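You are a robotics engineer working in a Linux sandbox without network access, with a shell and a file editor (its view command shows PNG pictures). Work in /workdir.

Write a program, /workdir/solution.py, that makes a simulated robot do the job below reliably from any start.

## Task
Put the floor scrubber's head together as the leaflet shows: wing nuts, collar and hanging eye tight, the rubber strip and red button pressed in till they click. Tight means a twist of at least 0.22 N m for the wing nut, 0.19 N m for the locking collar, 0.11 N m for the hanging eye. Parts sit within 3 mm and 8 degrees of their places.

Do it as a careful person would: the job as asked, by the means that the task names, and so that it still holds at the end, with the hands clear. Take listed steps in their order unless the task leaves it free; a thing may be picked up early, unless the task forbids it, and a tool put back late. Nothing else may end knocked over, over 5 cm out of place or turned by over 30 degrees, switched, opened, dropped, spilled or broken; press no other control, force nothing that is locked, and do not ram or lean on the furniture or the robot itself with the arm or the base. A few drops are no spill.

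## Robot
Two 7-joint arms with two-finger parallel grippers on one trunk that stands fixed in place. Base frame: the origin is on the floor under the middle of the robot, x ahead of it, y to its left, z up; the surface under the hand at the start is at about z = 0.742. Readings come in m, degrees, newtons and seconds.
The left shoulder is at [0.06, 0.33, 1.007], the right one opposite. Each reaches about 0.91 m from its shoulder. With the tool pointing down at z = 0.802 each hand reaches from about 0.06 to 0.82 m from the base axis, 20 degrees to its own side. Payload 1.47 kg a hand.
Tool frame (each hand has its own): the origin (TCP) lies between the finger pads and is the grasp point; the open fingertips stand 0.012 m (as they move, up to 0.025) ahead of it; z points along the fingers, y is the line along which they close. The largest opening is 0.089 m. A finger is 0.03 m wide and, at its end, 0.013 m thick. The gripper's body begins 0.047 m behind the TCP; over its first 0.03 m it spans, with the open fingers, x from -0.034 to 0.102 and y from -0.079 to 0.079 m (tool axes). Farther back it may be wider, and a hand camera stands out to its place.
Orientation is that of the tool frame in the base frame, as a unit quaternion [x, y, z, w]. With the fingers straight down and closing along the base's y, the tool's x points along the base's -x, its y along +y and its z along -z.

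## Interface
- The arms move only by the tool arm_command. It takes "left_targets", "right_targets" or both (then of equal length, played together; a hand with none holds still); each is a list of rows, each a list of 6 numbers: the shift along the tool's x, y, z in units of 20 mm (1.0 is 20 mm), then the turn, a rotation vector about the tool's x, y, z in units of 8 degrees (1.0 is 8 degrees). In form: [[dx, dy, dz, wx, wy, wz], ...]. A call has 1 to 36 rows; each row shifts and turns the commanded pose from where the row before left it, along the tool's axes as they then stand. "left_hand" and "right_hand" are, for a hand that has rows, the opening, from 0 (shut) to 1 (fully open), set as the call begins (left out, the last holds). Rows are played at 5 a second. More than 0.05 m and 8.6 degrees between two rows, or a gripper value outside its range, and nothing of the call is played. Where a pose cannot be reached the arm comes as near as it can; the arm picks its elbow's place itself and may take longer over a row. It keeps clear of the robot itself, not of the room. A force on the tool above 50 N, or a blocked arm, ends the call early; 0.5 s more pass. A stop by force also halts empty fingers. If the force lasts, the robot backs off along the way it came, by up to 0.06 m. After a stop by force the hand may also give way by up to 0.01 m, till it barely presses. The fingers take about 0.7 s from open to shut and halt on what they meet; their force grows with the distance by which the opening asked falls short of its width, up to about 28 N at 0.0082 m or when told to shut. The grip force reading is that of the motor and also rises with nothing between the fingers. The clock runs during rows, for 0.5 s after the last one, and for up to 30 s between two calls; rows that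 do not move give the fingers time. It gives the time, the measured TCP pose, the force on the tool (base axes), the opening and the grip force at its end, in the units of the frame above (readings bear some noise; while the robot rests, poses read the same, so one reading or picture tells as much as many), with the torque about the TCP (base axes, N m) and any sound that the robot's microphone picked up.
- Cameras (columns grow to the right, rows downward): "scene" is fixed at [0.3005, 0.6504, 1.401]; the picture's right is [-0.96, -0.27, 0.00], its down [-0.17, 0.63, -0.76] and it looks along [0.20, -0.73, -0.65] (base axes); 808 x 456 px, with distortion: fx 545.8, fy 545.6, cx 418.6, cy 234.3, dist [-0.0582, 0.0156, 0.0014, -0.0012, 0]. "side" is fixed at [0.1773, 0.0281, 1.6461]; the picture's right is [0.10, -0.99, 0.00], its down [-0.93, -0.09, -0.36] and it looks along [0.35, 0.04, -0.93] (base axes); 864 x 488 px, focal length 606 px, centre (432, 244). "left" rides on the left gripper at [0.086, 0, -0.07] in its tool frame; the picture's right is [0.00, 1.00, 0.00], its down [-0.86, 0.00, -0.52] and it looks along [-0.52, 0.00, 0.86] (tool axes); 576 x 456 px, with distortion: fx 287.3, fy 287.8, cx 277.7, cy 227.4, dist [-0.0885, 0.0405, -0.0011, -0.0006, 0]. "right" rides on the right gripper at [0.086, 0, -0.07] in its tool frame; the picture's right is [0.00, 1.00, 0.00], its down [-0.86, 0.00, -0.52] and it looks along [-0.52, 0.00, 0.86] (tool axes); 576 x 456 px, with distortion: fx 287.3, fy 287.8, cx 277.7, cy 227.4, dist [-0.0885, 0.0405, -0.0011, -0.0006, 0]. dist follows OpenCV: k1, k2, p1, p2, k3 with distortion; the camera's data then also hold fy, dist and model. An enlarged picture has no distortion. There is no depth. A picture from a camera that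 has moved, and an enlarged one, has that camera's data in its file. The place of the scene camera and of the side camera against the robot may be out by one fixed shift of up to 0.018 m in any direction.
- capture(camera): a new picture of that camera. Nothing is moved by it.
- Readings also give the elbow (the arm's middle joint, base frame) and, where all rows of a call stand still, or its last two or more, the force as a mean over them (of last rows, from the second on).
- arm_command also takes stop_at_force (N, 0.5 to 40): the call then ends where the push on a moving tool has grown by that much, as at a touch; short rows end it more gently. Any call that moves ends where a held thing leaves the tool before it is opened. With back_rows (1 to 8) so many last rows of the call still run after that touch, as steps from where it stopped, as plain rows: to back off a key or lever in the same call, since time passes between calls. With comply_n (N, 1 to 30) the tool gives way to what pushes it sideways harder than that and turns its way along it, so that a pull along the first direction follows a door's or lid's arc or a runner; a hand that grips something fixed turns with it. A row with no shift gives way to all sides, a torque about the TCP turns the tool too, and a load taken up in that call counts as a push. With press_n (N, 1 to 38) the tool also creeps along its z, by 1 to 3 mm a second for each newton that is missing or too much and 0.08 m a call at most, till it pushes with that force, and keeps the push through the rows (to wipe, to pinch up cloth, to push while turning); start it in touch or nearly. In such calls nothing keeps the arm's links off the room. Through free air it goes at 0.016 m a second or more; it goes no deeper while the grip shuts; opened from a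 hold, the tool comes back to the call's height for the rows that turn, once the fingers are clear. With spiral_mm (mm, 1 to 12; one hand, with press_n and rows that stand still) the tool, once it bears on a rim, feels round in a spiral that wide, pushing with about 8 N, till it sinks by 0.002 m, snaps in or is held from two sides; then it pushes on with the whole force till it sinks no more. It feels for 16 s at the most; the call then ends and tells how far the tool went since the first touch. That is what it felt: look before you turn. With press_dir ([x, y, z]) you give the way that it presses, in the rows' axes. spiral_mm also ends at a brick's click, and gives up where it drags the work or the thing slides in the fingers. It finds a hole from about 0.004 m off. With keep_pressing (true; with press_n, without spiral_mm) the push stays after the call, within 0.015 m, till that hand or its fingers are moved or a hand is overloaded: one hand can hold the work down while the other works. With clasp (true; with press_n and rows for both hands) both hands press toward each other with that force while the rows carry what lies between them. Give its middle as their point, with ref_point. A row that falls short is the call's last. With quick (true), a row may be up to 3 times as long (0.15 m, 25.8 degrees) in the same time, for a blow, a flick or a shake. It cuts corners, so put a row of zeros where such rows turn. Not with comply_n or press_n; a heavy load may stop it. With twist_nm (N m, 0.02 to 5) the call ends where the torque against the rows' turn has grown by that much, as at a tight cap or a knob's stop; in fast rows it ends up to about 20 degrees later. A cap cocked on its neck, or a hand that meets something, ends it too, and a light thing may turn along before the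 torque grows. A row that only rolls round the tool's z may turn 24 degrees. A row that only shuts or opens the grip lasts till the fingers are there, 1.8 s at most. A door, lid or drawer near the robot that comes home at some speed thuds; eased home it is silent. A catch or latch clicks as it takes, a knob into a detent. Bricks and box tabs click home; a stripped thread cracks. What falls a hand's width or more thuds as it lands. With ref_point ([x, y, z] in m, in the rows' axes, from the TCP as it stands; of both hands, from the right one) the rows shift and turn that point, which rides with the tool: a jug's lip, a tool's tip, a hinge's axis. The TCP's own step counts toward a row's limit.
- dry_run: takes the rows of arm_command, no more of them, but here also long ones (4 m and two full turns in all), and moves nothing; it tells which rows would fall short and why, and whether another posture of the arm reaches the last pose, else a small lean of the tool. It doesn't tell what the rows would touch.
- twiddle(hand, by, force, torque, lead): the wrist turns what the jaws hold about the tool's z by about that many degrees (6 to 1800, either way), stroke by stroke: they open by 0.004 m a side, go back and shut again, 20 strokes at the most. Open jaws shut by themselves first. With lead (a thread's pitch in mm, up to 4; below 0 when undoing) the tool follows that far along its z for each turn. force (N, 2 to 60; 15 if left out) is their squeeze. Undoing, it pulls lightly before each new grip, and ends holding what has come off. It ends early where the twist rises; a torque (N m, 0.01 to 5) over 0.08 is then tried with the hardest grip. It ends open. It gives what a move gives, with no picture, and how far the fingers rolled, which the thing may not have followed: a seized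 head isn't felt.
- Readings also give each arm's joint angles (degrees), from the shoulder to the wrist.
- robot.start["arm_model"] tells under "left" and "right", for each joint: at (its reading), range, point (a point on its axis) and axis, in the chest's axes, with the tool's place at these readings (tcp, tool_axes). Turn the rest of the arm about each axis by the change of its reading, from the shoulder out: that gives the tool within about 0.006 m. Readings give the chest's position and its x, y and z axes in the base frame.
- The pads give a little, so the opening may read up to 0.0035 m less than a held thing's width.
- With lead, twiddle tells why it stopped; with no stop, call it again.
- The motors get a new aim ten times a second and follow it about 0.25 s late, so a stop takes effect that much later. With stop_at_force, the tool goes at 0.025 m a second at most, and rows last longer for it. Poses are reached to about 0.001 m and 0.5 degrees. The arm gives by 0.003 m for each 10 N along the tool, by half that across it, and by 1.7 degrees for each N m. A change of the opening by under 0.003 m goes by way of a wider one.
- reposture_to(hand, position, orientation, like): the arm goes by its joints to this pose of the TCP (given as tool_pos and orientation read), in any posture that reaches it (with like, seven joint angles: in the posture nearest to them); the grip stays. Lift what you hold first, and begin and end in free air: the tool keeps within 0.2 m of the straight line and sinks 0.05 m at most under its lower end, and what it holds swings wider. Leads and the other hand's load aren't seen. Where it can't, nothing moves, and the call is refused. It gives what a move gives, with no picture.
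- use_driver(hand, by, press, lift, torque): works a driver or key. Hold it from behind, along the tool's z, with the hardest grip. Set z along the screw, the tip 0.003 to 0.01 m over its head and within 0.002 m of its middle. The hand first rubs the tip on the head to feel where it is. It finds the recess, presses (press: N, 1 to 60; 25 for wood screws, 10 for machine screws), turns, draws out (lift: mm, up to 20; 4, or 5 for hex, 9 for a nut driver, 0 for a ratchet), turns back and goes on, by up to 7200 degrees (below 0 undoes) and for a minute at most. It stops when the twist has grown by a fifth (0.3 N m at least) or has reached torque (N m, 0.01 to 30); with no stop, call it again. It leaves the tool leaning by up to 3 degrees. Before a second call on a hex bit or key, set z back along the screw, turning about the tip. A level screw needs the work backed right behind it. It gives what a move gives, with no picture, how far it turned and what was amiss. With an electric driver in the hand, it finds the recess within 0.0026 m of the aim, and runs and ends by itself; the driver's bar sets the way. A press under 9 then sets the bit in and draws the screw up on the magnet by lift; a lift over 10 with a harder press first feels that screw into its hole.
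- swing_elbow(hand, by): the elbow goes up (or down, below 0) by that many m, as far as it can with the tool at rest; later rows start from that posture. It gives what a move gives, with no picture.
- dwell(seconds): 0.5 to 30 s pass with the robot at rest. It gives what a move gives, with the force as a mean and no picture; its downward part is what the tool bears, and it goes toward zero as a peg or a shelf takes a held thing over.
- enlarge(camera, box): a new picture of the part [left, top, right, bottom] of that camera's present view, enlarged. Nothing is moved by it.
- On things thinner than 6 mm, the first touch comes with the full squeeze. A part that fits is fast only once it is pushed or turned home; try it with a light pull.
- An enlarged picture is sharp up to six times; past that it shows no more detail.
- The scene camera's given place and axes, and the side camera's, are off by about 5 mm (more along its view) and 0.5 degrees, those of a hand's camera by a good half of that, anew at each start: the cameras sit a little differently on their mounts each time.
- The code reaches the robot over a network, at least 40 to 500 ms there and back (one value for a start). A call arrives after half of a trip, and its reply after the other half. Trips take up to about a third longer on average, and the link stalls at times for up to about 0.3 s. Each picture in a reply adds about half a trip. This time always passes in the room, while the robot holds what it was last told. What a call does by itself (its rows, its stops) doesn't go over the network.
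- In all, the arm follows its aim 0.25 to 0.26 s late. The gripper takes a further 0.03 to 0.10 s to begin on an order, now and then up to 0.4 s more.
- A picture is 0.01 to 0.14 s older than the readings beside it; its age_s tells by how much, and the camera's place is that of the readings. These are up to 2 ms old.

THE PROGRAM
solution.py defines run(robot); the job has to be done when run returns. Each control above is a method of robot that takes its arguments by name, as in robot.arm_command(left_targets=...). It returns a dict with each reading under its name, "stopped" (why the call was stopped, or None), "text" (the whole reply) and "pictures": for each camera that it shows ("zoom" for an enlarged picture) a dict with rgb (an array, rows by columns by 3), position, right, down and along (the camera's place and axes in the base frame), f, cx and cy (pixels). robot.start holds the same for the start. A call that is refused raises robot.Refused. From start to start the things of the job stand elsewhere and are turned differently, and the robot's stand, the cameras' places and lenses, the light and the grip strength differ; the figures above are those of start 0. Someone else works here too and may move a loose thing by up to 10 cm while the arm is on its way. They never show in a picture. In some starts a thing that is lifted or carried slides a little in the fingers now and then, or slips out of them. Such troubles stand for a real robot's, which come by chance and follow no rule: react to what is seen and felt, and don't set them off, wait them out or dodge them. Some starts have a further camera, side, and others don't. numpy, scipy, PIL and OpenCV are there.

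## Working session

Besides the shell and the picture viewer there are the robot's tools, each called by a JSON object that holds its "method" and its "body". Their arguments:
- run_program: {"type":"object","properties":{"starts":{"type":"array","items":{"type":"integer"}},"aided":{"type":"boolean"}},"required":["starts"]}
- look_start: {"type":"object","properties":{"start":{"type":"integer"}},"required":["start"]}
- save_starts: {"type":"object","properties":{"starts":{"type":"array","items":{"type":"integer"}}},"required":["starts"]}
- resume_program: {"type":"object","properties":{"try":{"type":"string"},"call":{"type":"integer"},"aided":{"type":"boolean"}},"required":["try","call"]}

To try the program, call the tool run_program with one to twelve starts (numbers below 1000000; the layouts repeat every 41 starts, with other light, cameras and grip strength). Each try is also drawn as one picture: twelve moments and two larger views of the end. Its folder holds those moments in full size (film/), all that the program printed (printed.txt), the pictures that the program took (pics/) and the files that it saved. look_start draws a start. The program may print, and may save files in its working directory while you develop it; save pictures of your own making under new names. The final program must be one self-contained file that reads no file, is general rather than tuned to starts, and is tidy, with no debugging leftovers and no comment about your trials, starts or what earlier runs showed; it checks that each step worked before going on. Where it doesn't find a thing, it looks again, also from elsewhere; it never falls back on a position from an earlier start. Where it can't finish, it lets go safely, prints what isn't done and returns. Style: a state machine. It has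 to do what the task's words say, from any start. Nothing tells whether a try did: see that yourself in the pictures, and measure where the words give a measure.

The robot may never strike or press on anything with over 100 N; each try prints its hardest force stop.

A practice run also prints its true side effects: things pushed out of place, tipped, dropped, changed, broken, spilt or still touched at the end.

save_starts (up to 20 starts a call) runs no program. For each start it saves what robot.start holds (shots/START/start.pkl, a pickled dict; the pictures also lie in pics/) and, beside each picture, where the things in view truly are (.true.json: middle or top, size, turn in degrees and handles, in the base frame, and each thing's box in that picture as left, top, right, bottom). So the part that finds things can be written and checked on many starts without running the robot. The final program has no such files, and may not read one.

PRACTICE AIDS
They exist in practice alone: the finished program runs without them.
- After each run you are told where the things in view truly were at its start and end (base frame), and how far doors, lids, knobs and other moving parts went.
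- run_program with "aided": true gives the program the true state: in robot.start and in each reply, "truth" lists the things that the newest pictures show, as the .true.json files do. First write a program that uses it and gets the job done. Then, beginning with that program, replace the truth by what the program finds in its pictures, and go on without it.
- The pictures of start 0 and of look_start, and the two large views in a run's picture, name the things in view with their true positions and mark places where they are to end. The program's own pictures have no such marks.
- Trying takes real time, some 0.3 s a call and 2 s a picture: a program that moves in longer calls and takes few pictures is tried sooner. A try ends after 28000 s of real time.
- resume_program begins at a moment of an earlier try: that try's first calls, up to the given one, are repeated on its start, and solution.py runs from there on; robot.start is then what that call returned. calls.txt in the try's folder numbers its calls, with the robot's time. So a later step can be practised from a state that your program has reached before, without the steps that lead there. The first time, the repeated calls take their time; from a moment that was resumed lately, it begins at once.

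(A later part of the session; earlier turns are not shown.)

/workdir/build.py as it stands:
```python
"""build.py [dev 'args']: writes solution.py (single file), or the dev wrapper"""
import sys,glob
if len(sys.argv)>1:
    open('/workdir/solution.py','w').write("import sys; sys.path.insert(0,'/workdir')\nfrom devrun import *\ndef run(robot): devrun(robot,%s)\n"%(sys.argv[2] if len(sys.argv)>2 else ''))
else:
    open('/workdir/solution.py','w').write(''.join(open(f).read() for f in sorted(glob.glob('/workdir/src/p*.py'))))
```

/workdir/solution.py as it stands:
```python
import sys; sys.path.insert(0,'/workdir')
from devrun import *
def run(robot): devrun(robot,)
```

{"method": "run_program", "body": {"starts": [64,46,109,91,103,90,140,82,94,54], "aided": true}}

```text
start 64: the program ran to its end; ended at 1394 s after 659 calls; force stops 0; side effects: none; picture: runs/042_start64/film.png
truly, at the start (base frame, m): scrubber block middle [0.639, 0.015, 0.78], turned -85.0 degrees; socket plate middle [0.562, 0.13, 0.766], turned -90.0 degrees; collet middle [0.611, -0.165, 0.755], turned 176.0 degrees; wing nut middle [0.514, 0.112, 0.754], turned -112.0 degrees; wing nut middle [0.7, -0.174, 0.754], turned 45.0 degrees; locking collar middle [0.614, -0.231, 0.754], turned -168.0 degrees; rubber strip middle [0.71, 0.09, 0.76], turned -90.0 degrees; colour button middle [0.564, 0.031, 0.753], turned -179.0 degrees; hanging eye middle [0.672, -0.234, 0.759], turned -1.0 degrees; rail post middle [0.465, -0.288, 0.827], turned -90.0 degrees; rail post middle [0.465, -0.348, 0.827], turned -90.0 degrees; short peg middle [0.375, -0.288, 0.782], turned -90.0 degrees; short peg middle [0.31, -0.288, 0.782], turned -90.0 degrees; short peg middle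 [0.375, -0.345, 0.782], turned -90.0 degrees; short peg middle [0.31, -0.345, 0.782], turned -90.0 degrees; new washer middle [0.575, 0.33, 0.757], turned -90.0 degrees
truly, at the end (base frame, m): scrubber block middle [0.638, 0.007, 0.78], turned -84.0 degrees; socket plate middle [0.632, 0.006, 0.818], turned -84.0 degrees; collet middle [0.632, 0.006, 0.838], turned -162.0 degrees; wing nut middle [0.625, 0.066, 0.811], turned 133.0 degrees; wing nut middle [0.637, -0.053, 0.811], turned 99.0 degrees; locking collar middle [0.632, 0.006, 0.842], turned 133.0 degrees; rubber strip middle [0.659, 0.009, 0.802], turned 96.0 degrees; colour button middle [0.643, -0.111, 0.797], turned 126.0 degrees; hanging eye middle [0.62, 0.124, 0.805], turned -50.0 degrees; cross handle middle [0.612, 0.465, 0.888], turned -90.0 degrees; chrome shroud middle [0.612, 0.465, 0.855], turned -90.0 degrees; brass headgear middle [0.612, 0.465, 0.863], turned -90.0 degrees; plate drainer leaflet middle [0.739, -0.55, 0.873], turned -90.0 degrees; tap stand middle [0.61, 0.465, 0.793], turned -90.0 degrees; cloth rail middle [0.53, -0.55, 0.759], turned -90.0 degrees; rail post middle [0.465, -0.348, 0.827], turned -90.0 degrees
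The scrubber head is put together.

start 46: the program ran to its end; ended at 1510 s after 730 calls; force stops 0; side effects: none; picture: runs/042_start46/film.png
truly, at the start (base frame, m): scrubber block middle [0.583, 0.0, 0.78], turned -88.0 degrees; socket plate middle [0.512, 0.13, 0.766], turned -90.0 degrees; collet middle [0.47, -0.163, 0.755], turned -72.0 degrees; wing nut middle [0.636, 0.317, 0.754], turned -128.0 degrees; wing nut middle [0.497, -0.234, 0.75], turned 87.0 degrees; locking collar middle [0.617, 0.182, 0.755], turned 98.0 degrees; rubber strip middle [0.66, 0.09, 0.76], turned -90.0 degrees; colour button middle [0.544, -0.185, 0.753], turned -90.0 degrees; hanging eye middle [0.61, -0.161, 0.763], turned 170.0 degrees; rail post middle [0.415, -0.288, 0.827], turned -90.0 degrees; rail post middle [0.415, -0.348, 0.827], turned -90.0 degrees; short peg middle [0.325, -0.288, 0.782], turned -90.0 degrees; short peg middle [0.325, -0.345, 0.782], turned -90.0 degrees; plate drainer leaflet middle [0.689, -0.55, 0.873], turned -90.0 degrees; cloth rail middle [0.48, -0.55, 0.759], turned -90.0 degrees; short peg middle [0.26, -0.288, 0.782], turned -90.0 degrees
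truly, at the end (base frame, m): scrubber block middle [0.581, -0.008, 0.78], turned -89.0 degrees; socket plate middle [0.575, -0.009, 0.818], turned -89.0 degrees; collet middle [0.575, -0.009, 0.838], turned -179.0 degrees; wing nut middle [0.573, 0.052, 0.811], turned 129.0 degrees; wing nut middle [0.576, -0.068, 0.811], turned 94.0 degrees; locking collar middle [0.575, -0.009, 0.842], turned 78.0 degrees; rubber strip middle [0.602, -0.008, 0.802], turned -89.0 degrees; colour button middle [0.577, -0.126, 0.797], turned -32.0 degrees; hanging eye middle [0.572, 0.11, 0.805], turned 82.0 degrees; cross handle middle [0.562, 0.465, 0.888], turned -90.0 degrees; chrome shroud middle [0.562, 0.465, 0.855], turned -90.0 degrees; plate drainer leaflet middle [0.689, -0.55, 0.873], turned -90.0 degrees; tap stand middle [0.56, 0.465, 0.793], turned -90.0 degrees; cloth rail middle [0.48, -0.55, 0.759], turned -90.0 degrees; spare tap leaflet middle [0.786, 0.465, 0.873], turned -90.0 degrees; rail post middle [0.415, -0.348, 0.827], turned -90.0 degrees
wing nut, look: it is not where it was seen
red button, look: it is not where it was seen
The scrubber head is put together.

start 109: the program ran to its end; ended at 1535 s after 691 calls; force stops 0; side effects: none; picture: runs/042_start109/film.png
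truly, at the start (base frame, m): scrubber block middle [0.593, -0.08, 0.78], turned -91.0 degrees; socket plate middle [0.556, 0.181, 0.766], turned 85.0 degrees; collet middle [0.5, -0.111, 0.755], turned 152.0 degrees; wing nut middle [0.65, 0.222, 0.754], turned 55.0 degrees; wing nut middle [0.611, -0.296, 0.75], turned 154.0 degrees; locking collar middle [0.47, -0.286, 0.755], turned -76.0 degrees; rubber strip middle [0.66, 0.04, 0.76], turned -90.0 degrees; colour button middle [0.528, 0.001, 0.753], turned -28.0 degrees; hanging eye middle [0.541, -0.254, 0.749], turned 176.0 degrees; rail post middle [0.415, -0.338, 0.827], turned -90.0 degrees; rail post middle [0.415, -0.398, 0.827], turned -90.0 degrees; short peg middle [0.325, -0.338, 0.782], turned -90.0 degrees; short peg middle [0.26, -0.338, 0.782], turned -90.0 degrees; short peg middle [0.325, -0.395, 0.782], turned -90.0 degrees; floor scrubber leaflet middle [0.786, -0.045, 0.873], turned -90.0 degrees; new washer middle [0.525, 0.28, 0.757], turned -90.0 degrees
truly, at the end (base frame, m): scrubber block middle [0.594, -0.085, 0.78], turned -91.0 degrees; socket plate middle [0.588, -0.084, 0.818], turned 88.0 degrees; collet middle [0.588, -0.084, 0.838], turned 148.0 degrees; wing nut middle [0.588, -0.024, 0.811], turned -54.0 degrees; wing nut middle [0.586, -0.144, 0.811], turned 97.0 degrees; locking collar middle [0.588, -0.084, 0.842], turned 37.0 degrees; rubber strip middle [0.615, -0.085, 0.802], turned 89.0 degrees; colour button middle [0.584, -0.202, 0.797], turned 60.0 degrees; hanging eye middle [0.59, 0.034, 0.805], turned -7.0 degrees; cross handle middle [0.562, 0.415, 0.888], turned -90.0 degrees; chrome shroud middle [0.562, 0.415, 0.855], turned -90.0 degrees; plate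 drainer leaflet middle [0.689, -0.6, 0.873], turned -90.0 degrees; tap stand middle [0.56, 0.415, 0.793], turned -90.0 degrees; rail post middle [0.415, -0.398, 0.827], turned -90.0 degrees; scrap dish middle [0.545, 0.57, 0.755], turned -90.0 degrees; cloth rail middle [0.48, -0.6, 0.759], turned -90.0 degrees
socket plate, pick: the part slipped out of the fingers
The scrubber head is put together.

start 91: the program ran to its end; ended at 1340 s after 696 calls; force stops 0; side effects: none; picture: runs/042_start91/film.png
truly, at the start (base frame, m): scrubber block middle [0.59, 0.083, 0.78], turned -84.0 degrees; socket plate middle [0.514, 0.182, 0.766], turned -91.0 degrees; collet middle [0.488, 0.29, 0.753], turned 56.0 degrees; wing nut middle [0.506, 0.058, 0.754], turned 15.0 degrees; wing nut middle [0.592, -0.083, 0.754], turned -13.0 degrees; locking collar middle [0.491, -0.032, 0.755], turned -88.0 degrees; rubber strip middle [0.66, 0.14, 0.76], turned -90.0 degrees; colour button middle [0.594, -0.125, 0.753], turned -136.0 degrees; hanging eye middle [0.478, -0.113, 0.749], turned 94.0 degrees; rail post middle [0.415, -0.238, 0.827], turned -90.0 degrees; rail post middle [0.415, -0.298, 0.827], turned -90.0 degrees; short peg middle [0.325, -0.238, 0.782], turned -90.0 degrees; cross handle middle [0.562, 0.515, 0.888], turned -90.0 degrees; new washer middle [0.525, 0.38, 0.757], turned -90.0 degrees; short peg middle [0.26, -0.238, 0.782], turned -90.0 degrees; chrome shroud middle [0.562, 0.515, 0.855], turned -90.0 degrees
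truly, at the end (base frame, m): scrubber block middle [0.593, 0.079, 0.78], turned -85.0 degrees; socket plate middle [0.586, 0.078, 0.818], turned -85.0 degrees; collet middle [0.587, 0.078, 0.838], turned 65.0 degrees; wing nut middle [0.581, 0.138, 0.811], turned 56.0 degrees; wing nut middle [0.592, 0.019, 0.811], turned -79.0 degrees; locking collar middle [0.586, 0.078, 0.842], turned 20.0 degrees; rubber strip middle [0.614, 0.081, 0.802], turned 95.0 degrees; colour button middle [0.596, -0.039, 0.797], turned -159.0 degrees; hanging eye middle [0.576, 0.196, 0.805], turned 7.0 degrees; cross handle middle [0.562, 0.515, 0.888], turned -90.0 degrees; chrome shroud middle [0.562, 0.515, 0.855], turned -90.0 degrees; brass headgear middle [0.562, 0.515, 0.863], turned -90.0 degrees; plate drainer leaflet middle [0.689, -0.5, 0.873], turned -90.0 degrees; tap stand middle [0.56, 0.515, 0.793], turned -90.0 degrees; cloth rail middle [0.48, -0.5, 0.759], turned -90.0 degrees; spare tap leaflet middle [0.786, 0.515, 0.873], turned -90.0 degrees
The scrubber head is put together.

start 103: the program ran to its end; ended at 2104 s after 1079 calls; force stops 0; side effects: scrub eye on the floor; picture: runs/042_start103/film.png
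truly, at the start (base frame, m): scrubber block middle [0.697, 0.134, 0.78], turned -90.0 degrees; socket plate middle [0.614, 0.322, 0.766], turned 81.0 degrees; collet middle [0.625, 0.069, 0.755], turned -44.0 degrees; wing nut middle [0.689, 0.376, 0.754], turned 140.0 degrees; wing nut middle [0.662, -0.047, 0.754], turned -103.0 degrees; locking collar middle [0.739, -0.104, 0.755], turned -77.0 degrees; rubber strip middle [0.76, 0.19, 0.76], turned -90.0 degrees; colour button middle [0.621, 0.145, 0.753], turned 171.0 degrees; hanging eye middle [0.573, -0.086, 0.749], turned 88.0 degrees; rail post middle [0.515, -0.188, 0.827], turned -90.0 degrees; short peg middle [0.36, -0.188, 0.782], turned -90.0 degrees; short peg middle [0.425, -0.188, 0.782], turned -90.0 degrees; rail post middle [0.515, -0.248, 0.827], turned -90.0 degrees; short peg middle [0.36, -0.245, 0.782], turned -90.0 degrees; short peg middle [0.425, -0.245, 0.782], turned -90.0 degrees; new washer middle [0.625, 0.43, 0.757], turned -90.0 degrees
truly, at the end (base frame, m): scrubber block middle [0.694, 0.132, 0.78], turned -89.0 degrees; socket plate middle [0.687, 0.131, 0.818], turned 91.0 degrees; collet middle [0.687, 0.132, 0.838], turned -119.0 degrees; wing nut middle [0.685, 0.192, 0.811], turned -33.0 degrees; wing nut middle [0.688, 0.072, 0.811], turned -47.0 degrees; locking collar middle [0.687, 0.131, 0.842], turned -50.0 degrees; rubber strip middle [0.76, 0.19, 0.76], turned -90.0 degrees; colour button middle [0.594, 0.221, 0.753], turned 65.0 degrees; hanging eye middle [-0.093, 0.686, 0.005], turned -60.0 degrees; cross handle middle [0.662, 0.565, 0.888], turned -90.0 degrees; chrome shroud middle [0.662, 0.565, 0.855], turned -90.0 degrees; brass headgear middle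 [0.662, 0.565, 0.863], turned -90.0 degrees; cloth rail middle [0.58, -0.45, 0.759], turned -90.0 degrees; tap stand middle [0.66, 0.565, 0.793], turned -90.0 degrees; new washer middle [0.625, 0.43, 0.757], turned -90.0 degrees; drainer frame middle [0.425, -0.45, 0.76], turned -90.0 degrees
socket plate, pick: the part slipped out of the fingers
hanging eye, pick: the fingers met something on the way down
hanging eye, pick: the fingers did not close on it as expected
hanging eye, insert: it does not go in
hanging eye, insert: it does not go in
hanging eye, insert: it does not go in
hanging eye, recover: the part slipped out of the fingers
hanging eye, look: it is not where it was seen
hanging eye, look: it was not seen
hanging eye, look: it was not seen
hanging eye, look: it was not seen
Not done: hanging eye, red button, rubber strip

start 90: the program ran to its end; ended at 2406 s after 820 calls; force stops 0; side effects: none; picture: runs/042_start90/film.png
truly, at the start (base frame, m): scrubber block middle [0.631, 0.131, 0.78], turned -93.0 degrees; socket plate middle [0.552, 0.267, 0.766], turned 81.0 degrees; collet middle [0.537, 0.139, 0.755], turned -149.0 degrees; wing nut middle [0.628, -0.035, 0.754], turned 30.0 degrees; wing nut middle [0.672, -0.112, 0.754], turned 64.0 degrees; locking collar middle [0.555, 0.009, 0.755], turned 172.0 degrees; rubber strip middle [0.71, 0.19, 0.76], turned -90.0 degrees; colour button middle [0.588, -0.086, 0.753], turned 170.0 degrees; hanging eye middle [0.522, -0.087, 0.748], turned -83.0 degrees; rail post middle [0.465, -0.188, 0.827], turned -90.0 degrees; rail post middle [0.465, -0.248, 0.827], turned -90.0 degrees; short peg middle [0.375, -0.188, 0.782], turned -90.0 degrees; short peg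 middle [0.375, -0.245, 0.782], turned -90.0 degrees; short peg middle [0.31, -0.188, 0.782], turned -90.0 degrees; short peg middle [0.31, -0.245, 0.782], turned -90.0 degrees; drainer frame middle [0.375, -0.45, 0.76], turned -90.0 degrees
truly, at the end (base frame, m): scrubber block middle [0.631, 0.132, 0.78], turned -94.0 degrees; socket plate middle [0.625, 0.132, 0.818], turned 85.0 degrees; collet middle [0.624, 0.132, 0.838], turned -176.0 degrees; wing nut middle [0.629, 0.193, 0.811], turned -43.0 degrees; wing nut middle [0.62, 0.073, 0.811], turned 93.0 degrees; locking collar middle [0.625, 0.132, 0.842], turned -143.0 degrees; rubber strip middle [0.71, 0.19, 0.76], turned -90.0 degrees; colour button middle [0.588, -0.086, 0.753], turned 170.0 degrees; hanging eye middle [0.581, 0.09, 0.749], turned -155.0 degrees; cross handle middle [0.612, 0.565, 0.888], turned -90.0 degrees; chrome shroud middle [0.612, 0.565, 0.855], turned -90.0 degrees; brass headgear middle [0.612, 0.565, 0.863], turned -90.0 degrees; tap stand middle [0.61, 0.565, 0.793], turned -90.0 degrees; plate drainer leaflet middle [0.739, -0.45, 0.873], turned -90.0 degrees; cloth rail middle [0.53, -0.45, 0.759], turned -90.0 degrees; new washer middle [0.575, 0.43, 0.757], turned -90.0 degrees
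hanging eye, pick: the part slipped out of the fingers
hanging eye, nudge: no hand can get at it as it lies
hanging eye, nudge: no hand can get at it as it lies
hanging eye, nudge: no hand can get at it as it lies
hanging eye, nudge: no hand can get at it as it lies
hanging eye, nudge: no hand can get at it as it lies
hanging eye, nudge: no hand can get at it as it lies
hanging eye, nudge: no hand can get at it as it lies
hanging eye, nudge: no hand can get at it as it lies
hanging eye, nudge: no hand can get at it as it lies
Not done: hanging eye, red button, rubber strip

start 140: the program ran to its end; ended at 1413 s after 743 calls; force stops 0; side effects: none; picture: runs/042_start140/film.png
truly, at the start (base frame, m): scrubber block middle [0.656, 0.102, 0.78], turned -91.0 degrees; socket plate middle [0.566, 0.224, 0.766], turned -81.0 degrees; collet middle [0.654, 0.282, 0.755], turned 101.0 degrees; wing nut middle [0.683, 0.4, 0.754], turned -74.0 degrees; wing nut middle [0.675, -0.101, 0.754], turned 31.0 degrees; locking collar middle [0.565, 0.052, 0.755], turned 27.0 degrees; rubber strip middle [0.71, 0.19, 0.76], turned -90.0 degrees; colour button middle [0.518, -0.084, 0.753], turned 121.0 degrees; hanging eye middle [0.511, -0.131, 0.759], turned -93.0 degrees; rail post middle [0.465, -0.188, 0.827], turned -90.0 degrees; rail post middle [0.465, -0.248, 0.827], turned -90.0 degrees; short peg middle [0.375, -0.188, 0.782], turned -90.0 degrees; short peg middle [0.375, -0.245, 0.782], turned -90.0 degrees; short peg middle [0.31, -0.188, 0.782], turned -90.0 degrees; short peg middle [0.31, -0.245, 0.782], turned -90.0 degrees; new washer middle [0.575, 0.43, 0.757], turned -90.0 degrees
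truly, at the end (base frame, m): scrubber block middle [0.641, 0.097, 0.78], turned -93.0 degrees; socket plate middle [0.634, 0.098, 0.818], turned -93.0 degrees; collet middle [0.634, 0.099, 0.838], turned 62.0 degrees; wing nut middle [0.638, 0.157, 0.811], turned 137.0 degrees; wing nut middle [0.631, 0.037, 0.811], turned 95.0 degrees; locking collar middle [0.634, 0.098, 0.842], turned 114.0 degrees; rubber strip middle [0.662, 0.096, 0.802], turned -93.0 degrees; colour button middle [0.627, -0.02, 0.797], turned -142.0 degrees; hanging eye middle [0.641, 0.215, 0.805], turned -177.0 degrees; cross handle middle [0.612, 0.565, 0.888], turned -90.0 degrees; chrome shroud middle [0.612, 0.565, 0.855], turned -90.0 degrees; brass headgear middle [0.612, 0.565, 0.863], turned -90.0 degrees; tap stand middle [0.61, 0.565, 0.793], turned -90.0 degrees; plate drainer leaflet middle [0.739, -0.45, 0.873], turned -90.0 degrees; cloth rail middle [0.53, -0.45, 0.759], turned -90.0 degrees; new washer middle [0.575, 0.43, 0.757], turned -90.0 degrees
socket plate, look: it is not where it was seen
rubber strip, check: it does not sit in its seat
The scrubber head is put together.

start 82: the program ran to its end; ended at 1389 s after 651 calls; force stops 0; side effects: none; picture: runs/042_start82/film.png
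truly, at the start (base frame, m): scrubber block middle [0.593, 0.029, 0.78], turned -88.0 degrees; socket plate middle [0.504, 0.17, 0.766], turned -87.0 degrees; collet middle [0.526, 0.054, 0.755], turned -95.0 degrees; wing nut middle [0.519, 0.286, 0.752], turned 131.0 degrees; wing nut middle [0.463, -0.052, 0.754], turned -107.0 degrees; locking collar middle [0.522, -0.036, 0.755], turned -93.0 degrees; rubber strip middle [0.66, 0.14, 0.76], turned -90.0 degrees; colour button middle [0.655, -0.084, 0.753], turned 175.0 degrees; hanging eye middle [0.612, -0.16, 0.763], turned -98.0 degrees; rail post middle [0.415, -0.238, 0.827], turned -90.0 degrees; rail post middle [0.415, -0.298, 0.827], turned -90.0 degrees; short peg middle [0.325, -0.238, 0.782], turned -90.0 degrees; short peg middle [0.325, -0.295, 0.782], turned -90.0 degrees; short peg middle [0.26, -0.238, 0.782], turned -90.0 degrees; short peg middle [0.26, -0.295, 0.782], turned -90.0 degrees; new washer middle [0.525, 0.38, 0.757], turned -90.0 degrees
truly, at the end (base frame, m): scrubber block middle [0.591, 0.024, 0.78], turned -89.0 degrees; socket plate middle [0.584, 0.024, 0.818], turned -89.0 degrees; collet middle [0.584, 0.024, 0.838], turned -2.0 degrees; wing nut middle [0.582, 0.084, 0.811], turned -63.0 degrees; wing nut middle [0.585, -0.036, 0.811], turned 96.0 degrees; locking collar middle [0.584, 0.024, 0.842], turned 180.0 degrees; rubber strip middle [0.612, 0.024, 0.802], turned 91.0 degrees; colour button middle [0.586, -0.094, 0.797], turned 106.0 degrees; hanging eye middle [0.581, 0.142, 0.805], turned -35.0 degrees; cross handle middle [0.562, 0.515, 0.888], turned -90.0 degrees; chrome shroud middle [0.562, 0.515, 0.855], turned -90.0 degrees; plate drainer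 leaflet middle [0.689, -0.5, 0.873], turned -90.0 degrees; tap stand middle [0.56, 0.515, 0.793], turned -90.0 degrees; cloth rail middle [0.48, -0.5, 0.759], turned -90.0 degrees; spare tap leaflet middle [0.786, 0.515, 0.873], turned -90.0 degrees; new washer middle [0.525, 0.38, 0.757], turned -90.0 degrees
wing nut, carry: the part slipped out of the fingers
The scrubber head is put together.

start 94: the program ran to its end; ended at 1195 s after 637 calls; force stops 0; side effects: none; picture: runs/042_start94/film.png
truly, at the start (base frame, m): scrubber block middle [0.685, 0.099, 0.78], turned -91.0 degrees; socket plate middle [0.612, 0.23, 0.766], turned -90.0 degrees; collet middle [0.594, 0.094, 0.755], turned -19.0 degrees; wing nut middle [0.71, 0.282, 0.754], turned -53.0 degrees; wing nut middle [0.711, -0.105, 0.754], turned -15.0 degrees; locking collar middle [0.57, 0.019, 0.755], turned -56.0 degrees; rubber strip middle [0.76, 0.19, 0.76], turned -90.0 degrees; colour button middle [0.751, 0.007, 0.753], turned 130.0 degrees; hanging eye middle [0.633, -0.067, 0.763], turned 5.0 degrees; rail post middle [0.515, -0.188, 0.827], turned -90.0 degrees; rail post middle [0.515, -0.248, 0.827], turned -90.0 degrees; short peg middle [0.425, -0.188, 0.782], turned -90.0 degrees; short peg middle [0.425, -0.245, 0.782], turned -90.0 degrees; short peg middle [0.36, -0.188, 0.782], turned -90.0 degrees; short peg middle [0.36, -0.245, 0.782], turned -90.0 degrees; drainer frame middle [0.425, -0.45, 0.76], turned -90.0 degrees
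truly, at the end (base frame, m): scrubber block middle [0.683, 0.107, 0.78], turned -91.0 degrees; socket plate middle [0.675, 0.106, 0.818], turned 89.0 degrees; collet middle [0.675, 0.106, 0.838], turned -79.0 degrees; wing nut middle [0.676, 0.167, 0.811], turned 52.0 degrees; wing nut middle [0.675, 0.047, 0.811], turned -97.0 degrees; locking collar middle [0.675, 0.106, 0.842], turned -98.0 degrees; rubber strip middle [0.704, 0.107, 0.802], turned -91.0 degrees; colour button middle [0.675, -0.011, 0.797], turned 73.0 degrees; hanging eye middle [0.677, 0.225, 0.805], turned 7.0 degrees; cross handle middle [0.662, 0.565, 0.888], turned -90.0 degrees; chrome shroud middle [0.662, 0.565, 0.855], turned -90.0 degrees; cloth rail middle [0.58, -0.45, 0.759], turned -90.0 degrees; tap stand middle [0.66, 0.565, 0.793], turned -90.0 degrees; new washer middle [0.625, 0.43, 0.757], turned -90.0 degrees; drainer frame middle [0.425, -0.45, 0.76], turned -90.0 degrees; plate drainer leaflet middle [0.789, -0.45, 0.873], turned -90.0 degrees
The scrubber head is put together.

start 54: the program ran to its end; ended at 1692 s after 709 calls; force stops 0; side effects: none; picture: runs/042_start54/film.png
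truly, at the start (base frame, m): scrubber block middle [0.699, 0.103, 0.78], turned -86.0 degrees; socket plate middle [0.612, 0.23, 0.766], turned -90.0 degrees; collet middle [0.627, 0.112, 0.755], turned -84.0 degrees; wing nut middle [0.673, 0.268, 0.754], turned -178.0 degrees; wing nut middle [0.658, -0.083, 0.754], turned 163.0 degrees; locking collar middle [0.574, -0.037, 0.755], turned 125.0 degrees; rubber strip middle [0.76, 0.19, 0.76], turned -90.0 degrees; colour button middle [0.603, -0.109, 0.753], turned 118.0 degrees; hanging eye middle [0.615, 0.03, 0.763], turned -25.0 degrees; rail post middle [0.515, -0.188, 0.827], turned -90.0 degrees; short peg middle [0.425, -0.188, 0.782], turned -90.0 degrees; rail post middle [0.515, -0.248, 0.827], turned -90.0 degrees; short peg middle [0.36, -0.188, 0.782], turned -90.0 degrees; short peg middle [0.425, -0.245, 0.782], turned -90.0 degrees; short peg middle [0.36, -0.245, 0.782], turned -90.0 degrees; drainer frame middle [0.425, -0.45, 0.76], turned -90.0 degrees
truly, at the end (base frame, m): scrubber block middle [0.679, 0.097, 0.78], turned -87.0 degrees; socket plate middle [0.671, 0.097, 0.818], turned -87.0 degrees; collet middle [0.672, 0.098, 0.838], turned -90.0 degrees; wing nut middle [0.668, 0.157, 0.811], turned -41.0 degrees; wing nut middle [0.675, 0.037, 0.811], turned 106.0 degrees; locking collar middle [0.671, 0.097, 0.842], turned -160.0 degrees; rubber strip middle [0.7, 0.098, 0.802], turned 93.0 degrees; colour button middle [0.678, -0.021, 0.797], turned 57.0 degrees; hanging eye middle [0.665, 0.215, 0.805], turned 9.0 degrees; cross handle middle [0.662, 0.565, 0.888], turned -90.0 degrees; chrome shroud middle [0.662, 0.565, 0.855], turned -90.0 degrees; cloth rail middle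 [0.58, -0.45, 0.759], turned -90.0 degrees; tap stand middle [0.66, 0.565, 0.793], turned -90.0 degrees; new washer middle [0.625, 0.43, 0.757], turned -90.0 degrees; plate drainer leaflet middle [0.789, -0.45, 0.873], turned -90.0 degrees; drainer frame middle [0.425, -0.45, 0.76], turned -90.0 degrees
wing nut, pick: it has been moved
The scrubber head is put together.
```

```bash
cd /workdir && python build.py && python q.py 042 103 90 109 91 | cut -c1-200
```

```text
== 042_start90
[1282s c113] SCREW wing nut
    twists 10: [0.277, 0.27, 0.327, 0.383]
[1577s c199] CHECK wing nut
    BLOCK #26 q0.50 moved [0.44 3.15] -0.59
[1720s c246] SCREW wing nut
    twists 10: [0.223, 0.283, 0.283, 0.347]
[2216s c412] SCREW locking collar
    twists 6: [0.197, 0.167, 0.22, 0.353]
[2460s c484] SET_DOWN hanging eye
[2491s c494] PICK hanging eye
    left cost 21.9 w25.5 point in tool [-12.5 0. 22.37] lean -42 picklean 57 spin 31 (180, 0) side 0
    !! left arm_command stopped in row 8 (left hand): the held thing left the tool; the commanded pose is now the measured one []
    left j [ 46.3 20.7 -9.3 131.2 -122.1 34.8 153.6] p [532. 64.8 806. ] aimgap 0.0 F [ 0.4 -0.3 -0.5]
    right j [-16.8 11. -4.4 91.5 0.9 77.4 -0.6] p [ 560.4 -519. 1039.2] aimgap 0.2 F [-0.6 0.1 -0.3]
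    >>> hanging eye, pick: the part slipped out of the fingers
[2500s c500] RECOVER hanging eye
[2566s c529] SORT hanging eye
    hanging eye [598.46 80.46 750.98] yaw -85.1 tilt 94.0 err[ 8.49 -2.96 0.73] tt99
[2886s c544] NUDGE hanging eye
    left j [-13.2 10.6 -8.8 92.6 1.7 76.7 -1.4] p [ 557.5 521.3 1037.4] aimgap 0.1 F [-0.3 -0.7 -0.5]
    right j [ 11.7 36.7 32.4 97.2 -29.3 38.5 -42.6] p [562.5 79.4 846.7] aimgap 0.0 F [-0.8 0.7 -0.8]
    >>> hanging eye, nudge: no hand can get at it as it lies
[2889s c544] RECOVER hanging eye
[3164s c581] NUDGE hanging eye
    left j [ 27.1 18.3 -3. 138.8 -9.5 -7. 69.7] p [541.4 97.9 807. ] aimgap 0.4 F [-0.1 0.1 0. ]
    right j [-19.1 10.9 -1.8 91.5 0.2 77.4 -0.4] p [ 560. -520. 1040.3] aimgap 0.3 F [ 0. -0.9 0.7]
    >>> hanging eye, nudge: no hand can get at it as it lies
[3166s c581] RECOVER hanging eye
[3271s c611] SORT hanging eye
    hanging eye [603.46 74.38 744.68] yaw -118.8 tilt 79.5 err[ 6.9 -7.05 -1.04] tt99
[3413s c615] NUDGE hanging eye
    left j [-14.9 11.3 -6.9 91.1 1.4 77.9 -1.4] p [ 559.4 522.1 1039.7] aimgap 0.2 F [ 0. -0.1 -0.2]
    right j [ 50.6 32.7 -13.5 97.9 11.7 35.2 113.7] p [566.2 78.4 849.6] aimgap 0.1 F [ 0.6 -0.6 0.9]
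    >>> hanging eye, nudge: no hand can get at it as it lies
[3415s c615] RECOVER hanging eye
[3608s c649] NUDGE hanging eye
    left j [ 27.9 18.6 -3.5 139. -8.5 -7.9 69. ] p [541.5 97.2 805.7] aimgap 0.3 F [ 0.2 0.3 -0.5]
    right j [-13.7 11. -7.8 91.5 1.4 77.5 -1.1] p [ 560.4 -518.9 1040.4] aimgap 0.4 F [-0.7 -0.3 0.8]
    >>> hanging eye, nudge: no hand can get at it as it lies
[3609s c649] RECOVER hanging eye
[3788s c682] NUDGE hanging eye
    left j [ 27.2 18.4 -4.4 139.2 -15.6 -7.9 74.5] p [539.1 99.8 804.5] aimgap 0.1 F [-0.2 -0.5 -0.8]
    right j [ -9.6 11.2 -12.4 91.2 2.3 77.9 -1.4] p [ 560.3 -517.9 1041.7] aimgap 0.3 F [-0.2 0.1 0. ]
    >>> hanging eye, nudge: no hand can get at it as it lies
[3790s c682] RECOVER hanging eye
[3993s c718] NUDGE hanging eye
    left j [ 26.8 17.6 -5.2 138.9 -23.7 -7. 82. ] p [537.7 99. 809.6] aimgap 0.0 F [0.1 1. 0.4]
    right j [-15.7 11. -5.7 91.5 1.1 77.4 -0.9] p [ 560. -520.2 1039.4] aimgap 0.9 F [-0.8 0.2 0.4]
    >>> hanging eye, nudge: no hand can get at it as it lies
[3994s c718] RECOVER hanging eye
[4079s c744] SORT hanging eye
    hanging eye [599.68 102.23 749.86] yaw -44.4 tilt 93.0 err[ 5.96 -0.57 -0.09] tt99
[4181s c749] NUDGE hanging eye
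    left j [ 24.5 19.3 -4. 136.6 -26.9 -6.5 84.1] p [548.7 99.8 806.5] aimgap 0.0 F [-0.3 -0.7 -0.6]
    right j [-14.2 11.7 -7.5 90.8 1.6 77.3 -1.1] p [ 563.7 -521.3 1039.2] aimgap 0.1 F [0.2 0.4 0.8]
    >>> hanging eye, nudge: no hand can get at it as it lies
[4183s c749] RECOVER hanging eye
[4382s c780] NUDGE hanging eye
    left j [ 24.8 18.3 -3.8 137.7 -28.3 -6.5 85.8] p [539.5 96.6 808. ] aimgap 0.1 F [ 0.6 0.6 -0.6]
    right j [ -9.1 11.7 -13.1 90.5 2.8 78.1 -2. ] p [ 562.4 -518.6 1041.9] aimgap 0.1 F [-0.4 0. -0.3]
    >>> hanging eye, nudge: no hand can get at it as it lies
[4384s c780] RECOVER hanging eye
[4594s c818] NUDGE hanging eye
    left j [ 30.3 18.7 -7.1 138.9 -16.5 -7.9 76.7] p [538.5 95.9 804. ] aimgap 0.1 F [-0.7 -0.7 -0.6]
    right j [-19.5 11.1 -1.5 91.2 0.4 77.7 -0.2] p [ 560. -519.9 1039.9] aimgap 0.2 F [-0.2 -1.1 -0.1]
    >>> hanging eye, nudge: no hand can get at it as it lies
[2368s real 4596 sim 1927 c818] FINISH hanging eye
    >>> Not done: hanging eye, red button, rubber strip
== 042_start91
[1129s c71] INSERT socket plate
    3 touches
[1277s c114] INSERT wing nut
    3 touches
[1355s c140] SCREW wing nut
    twists 10: [0.227, 0.25, 0.3, 0.357]
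[1714s c271] SCREW wing nut
    twists 10: [0.213, 0.277, 0.26, 0.363]
[2139s c436] SCREW locking collar
    twists 4: [-0.127, 0.21, 0.23, 0.307]
[2325s c504] SET_DOWN hanging eye
[2372s c515] PICK hanging eye
    left cost 22.9 w25.5 point in tool [-12.5 0. 22.37] lean -42 picklean 58 spin 38 (180, 0) side 0
[2427s c545] SCREW hanging eye
    twists 3: [-0.147, 0.157, 0.163]
[2610s c606] PICK red button
    hand #86 q0.52 d[ 0.96 -0.3 -1.61] r[-0.88 -1.93 -0.01] err[-0.24 0.98 1.51] tt0
[2622s c613] CARRY red button
    hand #88 q0.53 d[-0.06 0.22 -0.09] r[3.99 1.46 0.05] err[-0.42 0.32 1.06] tt2
[2666s c637] PRESS red button
    snap
[2748s c677] INSERT_STRIP rubber strip
    snap
[2770s c685] CHECK rubber strip
    BLOCK #101 q0.43 moved [5.59 0.4 ] -0.23
[1324s real 2817 sim 1376 c693] FINISH rubber strip
    >>> The scrubber head is put together.
== 042_start103
[1050s c56] PICK socket plate
    !! left arm_command stopped in row 7 (left hand): the held thing left the tool; the commanded pose is now the measured one []
    left j [ 16.1 27. -16.8 106.8 9.9 47.9 75.3] p [614.1 321.9 824.2] aimgap 0.0 F [-0.2 0.4 0.9]
    right j [-19.7 11.3 -1.2 90.9 0.1 78.1 -0.3] p [ 560.2 -519.9 1039.9] aimgap 0.2 F [-0.2 -0.5 0.6]
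    >>> socket plate, pick: the part slipped out of the fingers
[1061s c64] RECOVER socket plate
[1196s c92] SORT socket plate
    locking collar [ 737.44 -104.07 748.09] yaw -0.2 tilt 0.0 err[-1.56 -0.07 4.09] tt0
[1713s c166] SCREW wing nut
    twists 7: [0.153, 0.187, 0.3, 0.333]
[2062s c284] SCREW wing nut
    twists 10: [0.263, 0.303, 0.313, 0.343]
[2371s c403] CHECK collet
    seated #51 q0.74 [-0.25 -0.62 33.31] yaw -0.1 tilt 0.7 err[0.51 0.1 1.66] tt0
[2464s c442] SCREW locking collar
    twists 4: [-0.187, 0.227, 0.007, 0.29]
[2650s c500] PICK hanging eye
    left cost 25.5 w25.5 point in tool [-5. -0. 22.37] lean -50 picklean 51 spin 39 (180, 0) side 0
    left j [ 46.3 39.4 0.8 105.3 -99.4 34.8 133.1] p [552.7 -85.2 771.2] aimgap 1.5 F [1.9 0.1 3.1]
    right j [-13.6 10.8 -8.3 92. 1.7 77.2 -1. ] p [ 558.2 -520.6 1038.7] aimgap 0.3 F [-0.2 1.1 0.4]
    >>> hanging eye, pick: the fingers met something on the way down
[2657s c506] RECOVER hanging eye
[2839s c541] PICK hanging eye
    left cost 27.3 w25.5 point in tool [-12.5 0. 22.37] lean -42 picklean 57 spin 39 (180, 0) side 0
    left j [ 24.9 43.9 28.5 107.6 -113.8 54.1 134.8] p [551.3 -86.2 771.4] aimgap 4.4 F [-3.5 0. 4.8]
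    right j [-17.4 11.5 -3.9 90.9 0.9 77.6 -1. ] p [ 562.1 -520.6 1038.9] aimgap 0.1 F [-1. 1.1 -0.6]
    >>> hanging eye, pick: the fingers did not close on it as expected
[2852s c547] RECOVER hanging eye
[3014s c585] PICK hanging eye
    left cost 26.6 w25.5 point in tool [-12.5 0. 22.37] lean -42 picklean 57 spin 39 (180, 0) side 0
[3026s c593] CARRY hanging eye
    hand #71 q0.70 d[-0.01 0.19 0.04] r[ 2. -0.15 2.6 ] err[-0.05 0.28 0.07] tt2
[3040s c600] INSERT hanging eye
    left j [-39.9 48.3 42.4 90.8 18. 52.2 76.8] p [682.6 274.8 843.1] aimgap 0.1 F [-0.3 -0.1 0.1]
    right j [-19.8 11.3 -1.3 91.3 0.2 77.7 -0.4] p [ 559.7 -521.5 1038.1] aimgap 0.1 F [-1.2 0.6 -1.8]
    >>> hanging eye, insert: it does not go in
    18 touches
[3179s c681] RECOVER hanging eye
[3219s c696] PICK hanging eye
    left cost 20.5 w25.5 point in tool [-12.5 0. 22.37] lean -42 picklean 57 spin 24 (0, 0) side 0
    hand #91 q0.63 d[-0.47 -0.12 -0.29] r[3.09 2.29 2.55] err[-0.5 0.44 0.61] tt99
[3228s c704] CARRY hanging eye
    hand #93 q0.62 d[-0.03 0.07 0.03] r[ 4.17 -0.2 3.21] err[ 0.41 -0.3 0.44] tt42
[3244s c711] INSERT hanging eye
    left j [ 4. 39.4 -16.1 90.6 61.4 67.6 56. ] p [681.2 273.6 844.1] aimgap 0.1 F [-0.3 0.7 0. ]
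    right j [-19.8 11.3 -1.4 91.3 0.2 77.7 -0.4] p [ 559.6 -521.6 1038.1] aimgap 0.2 F [-0.6 -0.2 0. ]
    >>> hanging eye, insert: it does not go in
    18 touches
[3374s c789] RECOVER hanging eye
[3426s c811] PICK hanging eye
    right cost 18.8 w25.5 point in tool [-12.5 -0. 22.37] lean -50 picklean 50 spin -43 (0, 0) side None
    hand #114 q0.68 d[-0.19 -0.05 -0.09] r[-2.32 0.34 -2.62] err[ 0.48 -0.4 1.21] tt99
[3438s c819] SET_DOWN hanging eye
[3467s c832] PICK hanging eye
    left cost 21.6 w25.5 point in tool [-12.5 0. 22.37] lean -42 picklean 57 spin 28 (0, 0) side 0
[3491s c846] INSERT hanging eye
    left j [-31. 53.5 35.1 75. 15.9 68.5 68.5] p [687.5 273. 842.7] aimgap 0.7 F [0.1 1.1 0.6]
    right j [-10.6 11.4 -11.4 91.2 2.2 77.6 -1.8] p [ 560.9 -520.4 1040. ] aimgap 0.2 F [ 0. 0.1 -0.1]
    >>> hanging eye, insert: it does not go in
    18 touches
[3617s c928] RECOVER hanging eye
    !! left arm_command stopped in row 13 (left hand): the held thing left the tool; the commanded pose is now the measured one ['heard: thud']
    left j [-28.9 18.8 46.9 125.6 11. 7.9 37.9] p [631.5 145.1 910.2] aimgap 0.0 F [-0.5 -3.5 0.1]
    right j [-10.7 11.3 -11.5 91.2 2.1 77.6 -1.7] p [ 560.2 -522. 1039.8] aimgap 1.8 F [ 0.1 -0.6 -0.6]
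    >>> hanging eye, recover: the part slipped out of the fingers
[3621s c930] RECOVER hanging eye
[3839s c974] NUDGE hanging eye
    !! left arm_command stopped in row 12 (left hand): the force on the tool changed by as much as was asked; the commanded pose now lies on the row's line, as far along as t
    !! left arm_command ['heard: thud']
[3860s c979] LOOK hanging eye
    part #141 q0.01 [575.87 218.41 758.57] yaw -63.8 tilt 121.5 err[ 657.08 -477.51 744.14] tt99
    left j [ 14. 18.4 0.3 120.4 0.1 41.1 30.4] p [546.9 205.4 815.4] aimgap 0.1 F [ 0.4 -0.3 0.9]
    right j [-19.1 11.4 -1.9 90.9 0.3 78.2 -0.3] p [ 559.8 -520. 1040. ] aimgap 0.1 F [ 0.5 -0.4 0.2]
    >>> hanging eye, look: it is not where it was seen
[3870s c983] RECOVER hanging eye
[3936s c1013] SORT hanging eye
    hanging eye NOT FOUND
[3966s c1013] LOOK hanging eye
    left j [-15.8 11.2 -5.6 91.1 1. 77.9 -0.7] p [ 560.4 519.6 1040.1] aimgap 0.2 F [ 0.5 0.3 -0.4]
    right j [20. 19.7 6.4 74.2 -4.5 81.3 26.4] p [ 600.8 -89.7 1081.2] aimgap 0.1 F [ 0.5 0. -0.5]
    >>> hanging eye, look: it was not seen
[3966s c1013] RECOVER hanging eye
[4053s c1046] SORT hanging eye
    hanging eye NOT FOUND
[4081s c1046] LOOK hanging eye
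    left j [-18.6 10.6 -2.5 92. 0.6 77.3 -0.2] p [ 558.5 519.4 1039.8] aimgap 0.2 F [0.2 0.4 0.5]
    right j [22.8 19.2 8.1 75. -5.4 81. 31. ] p [ 581. -53.8 1080.5] aimgap 0.1 F [-0.2 0. 0.6]
    >>> hanging eye, look: it was not seen
[4081s c1046] RECOVER hanging eye
[4147s c1075] SORT hanging eye
    hanging eye NOT FOUND
[4165s c1075] LOOK hanging eye
    left j [-16.1 11.2 -5.4 91.2 1.1 77.6 -0.9] p [ 560.4 521.1 1039.9] aimgap 0.7 F [ 0.1 -0.3 -0.3]
    right j [26.2 27.8 7.6 62.2 -6.8 85.4 32.9] p [ 599.2 -19.9 1081. ] aimgap 0.1 F [-0.5 -0.4 -0.1]
    >>> hanging eye, look: it was not seen
[2065s real 4165 sim 1891 c1075] FINISH hanging eye
    >>> Not done: hanging eye, red button, rubber strip
== 042_start109
[371s c47] SORT socket plate
    wing nut [ 611.24 -293.18 745.86] yaw 153.6 tilt 0.0 err[0.24 2.82 5.61] tt0
[1013s c54] PICK socket plate
    !! left arm_command stopped in row 8 (left hand): the held thing left the tool; the commanded pose is now the measured one []
    left j [ 4.6 20.3 12.7 116.3 -6.2 44.1 -73.7] p [556. 181.3 824.6] aimgap 0.0 F [-0.1 -0.2 -0.1]
    right j [-18.7 11.3 -2.5 91. 0.6 77.9 -0.4] p [ 560.1 -519.8 1040.1] aimgap 0.6 F [ 0.2 0.1 -0.4]
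    >>> socket plate, pick: the part slipped out of the fingers
[1024s c61] RECOVER socket plate
[1140s c88] SORT socket plate
    wing nut [ 611.69 -293.95 747.28] yaw 153.4 tilt 0.0 err[0.69 2.05 7.03] tt0
[1522s c105] CARRY socket plate
    hand #15 q0.55 d[-0.01 -0.02 -0.39] r[ 0.05 -0.01 4.38] err[0.2 0.19 0.34] tt0
[1654s c152] SCREW wing nut
    twists 11: [0.253, 0.267, 0.33, 0.343]
[2027s c279] SCREW wing nut
    twists 10: [-0.017, 0.253, 0.33, 0.367]
[2323s c385] CARRY collet
    hand #46 q0.53 d[-0.82 0.05 -1.18] r[ 8.53 0.01 -0.05] err[-0.79 0.93 -0.61] tt9
[2450s c444] SCREW locking collar
    twists 5: [0.183, 0.23, 0.243, 0.293]
[2674s c505] PICK hanging eye
    hand #64 q0.50 d[-1.95 0.16 1.6 ] r[-2. -0.36 0.44] err[-0.4 0.89 -0.62] tt99
[2697s c512] SET_DOWN hanging eye
[2741s c523] PICK hanging eye
    left cost 22.2 w25.5 point in tool [-12.5 0. 22.37] lean -42 picklean 58 spin 33 (180, 0) side 0
    hand #66 q0.69 d[-0.43 0.04 -0.32] r[-2.41 0.38 -2.66] err[0.61 0.41 0.53] tt99
[2834s c557] SCREW hanging eye
    twists 2: [-0.14, 0.17]
[3023s c617] PICK red button
    hand #80 q0.54 d[ 0.81 0.04 -0.96] r[-1.17 -0.39 -0.12] err[0.84 0.43 0.96] tt0
[3037s c624] CARRY red button
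    hand #82 q0.55 d[ 0.05 0.22 -0.01] r[3.02 0.07 0.02] err[0.62 0.63 0.69] tt1
[3049s c629] INSERT red button
    snap
[3105s c653] PICK rubber strip
    hand #87 q0.28 d[-0.47 0.05 -0.06] r[ 0.12 -0. -0.14] err[ 0.49 -0.02 0.77] tt1
[3120s c664] CARRY rubber strip
    hand #89 q0.31 d[0.03 0.02 0. ] r[-0.02 0. 0.01] err[0.02 0.8 0.41] tt1
[3135s c671] INSERT_STRIP rubber strip
    snap
[3154s c679] CHECK rubber strip
    BLOCK #90 q0.50 moved [5.15 0.56] -0.29
[1523s real 3192 sim 1497 c688] FINISH rubber strip
    >>> The scrubber head is put together.
```

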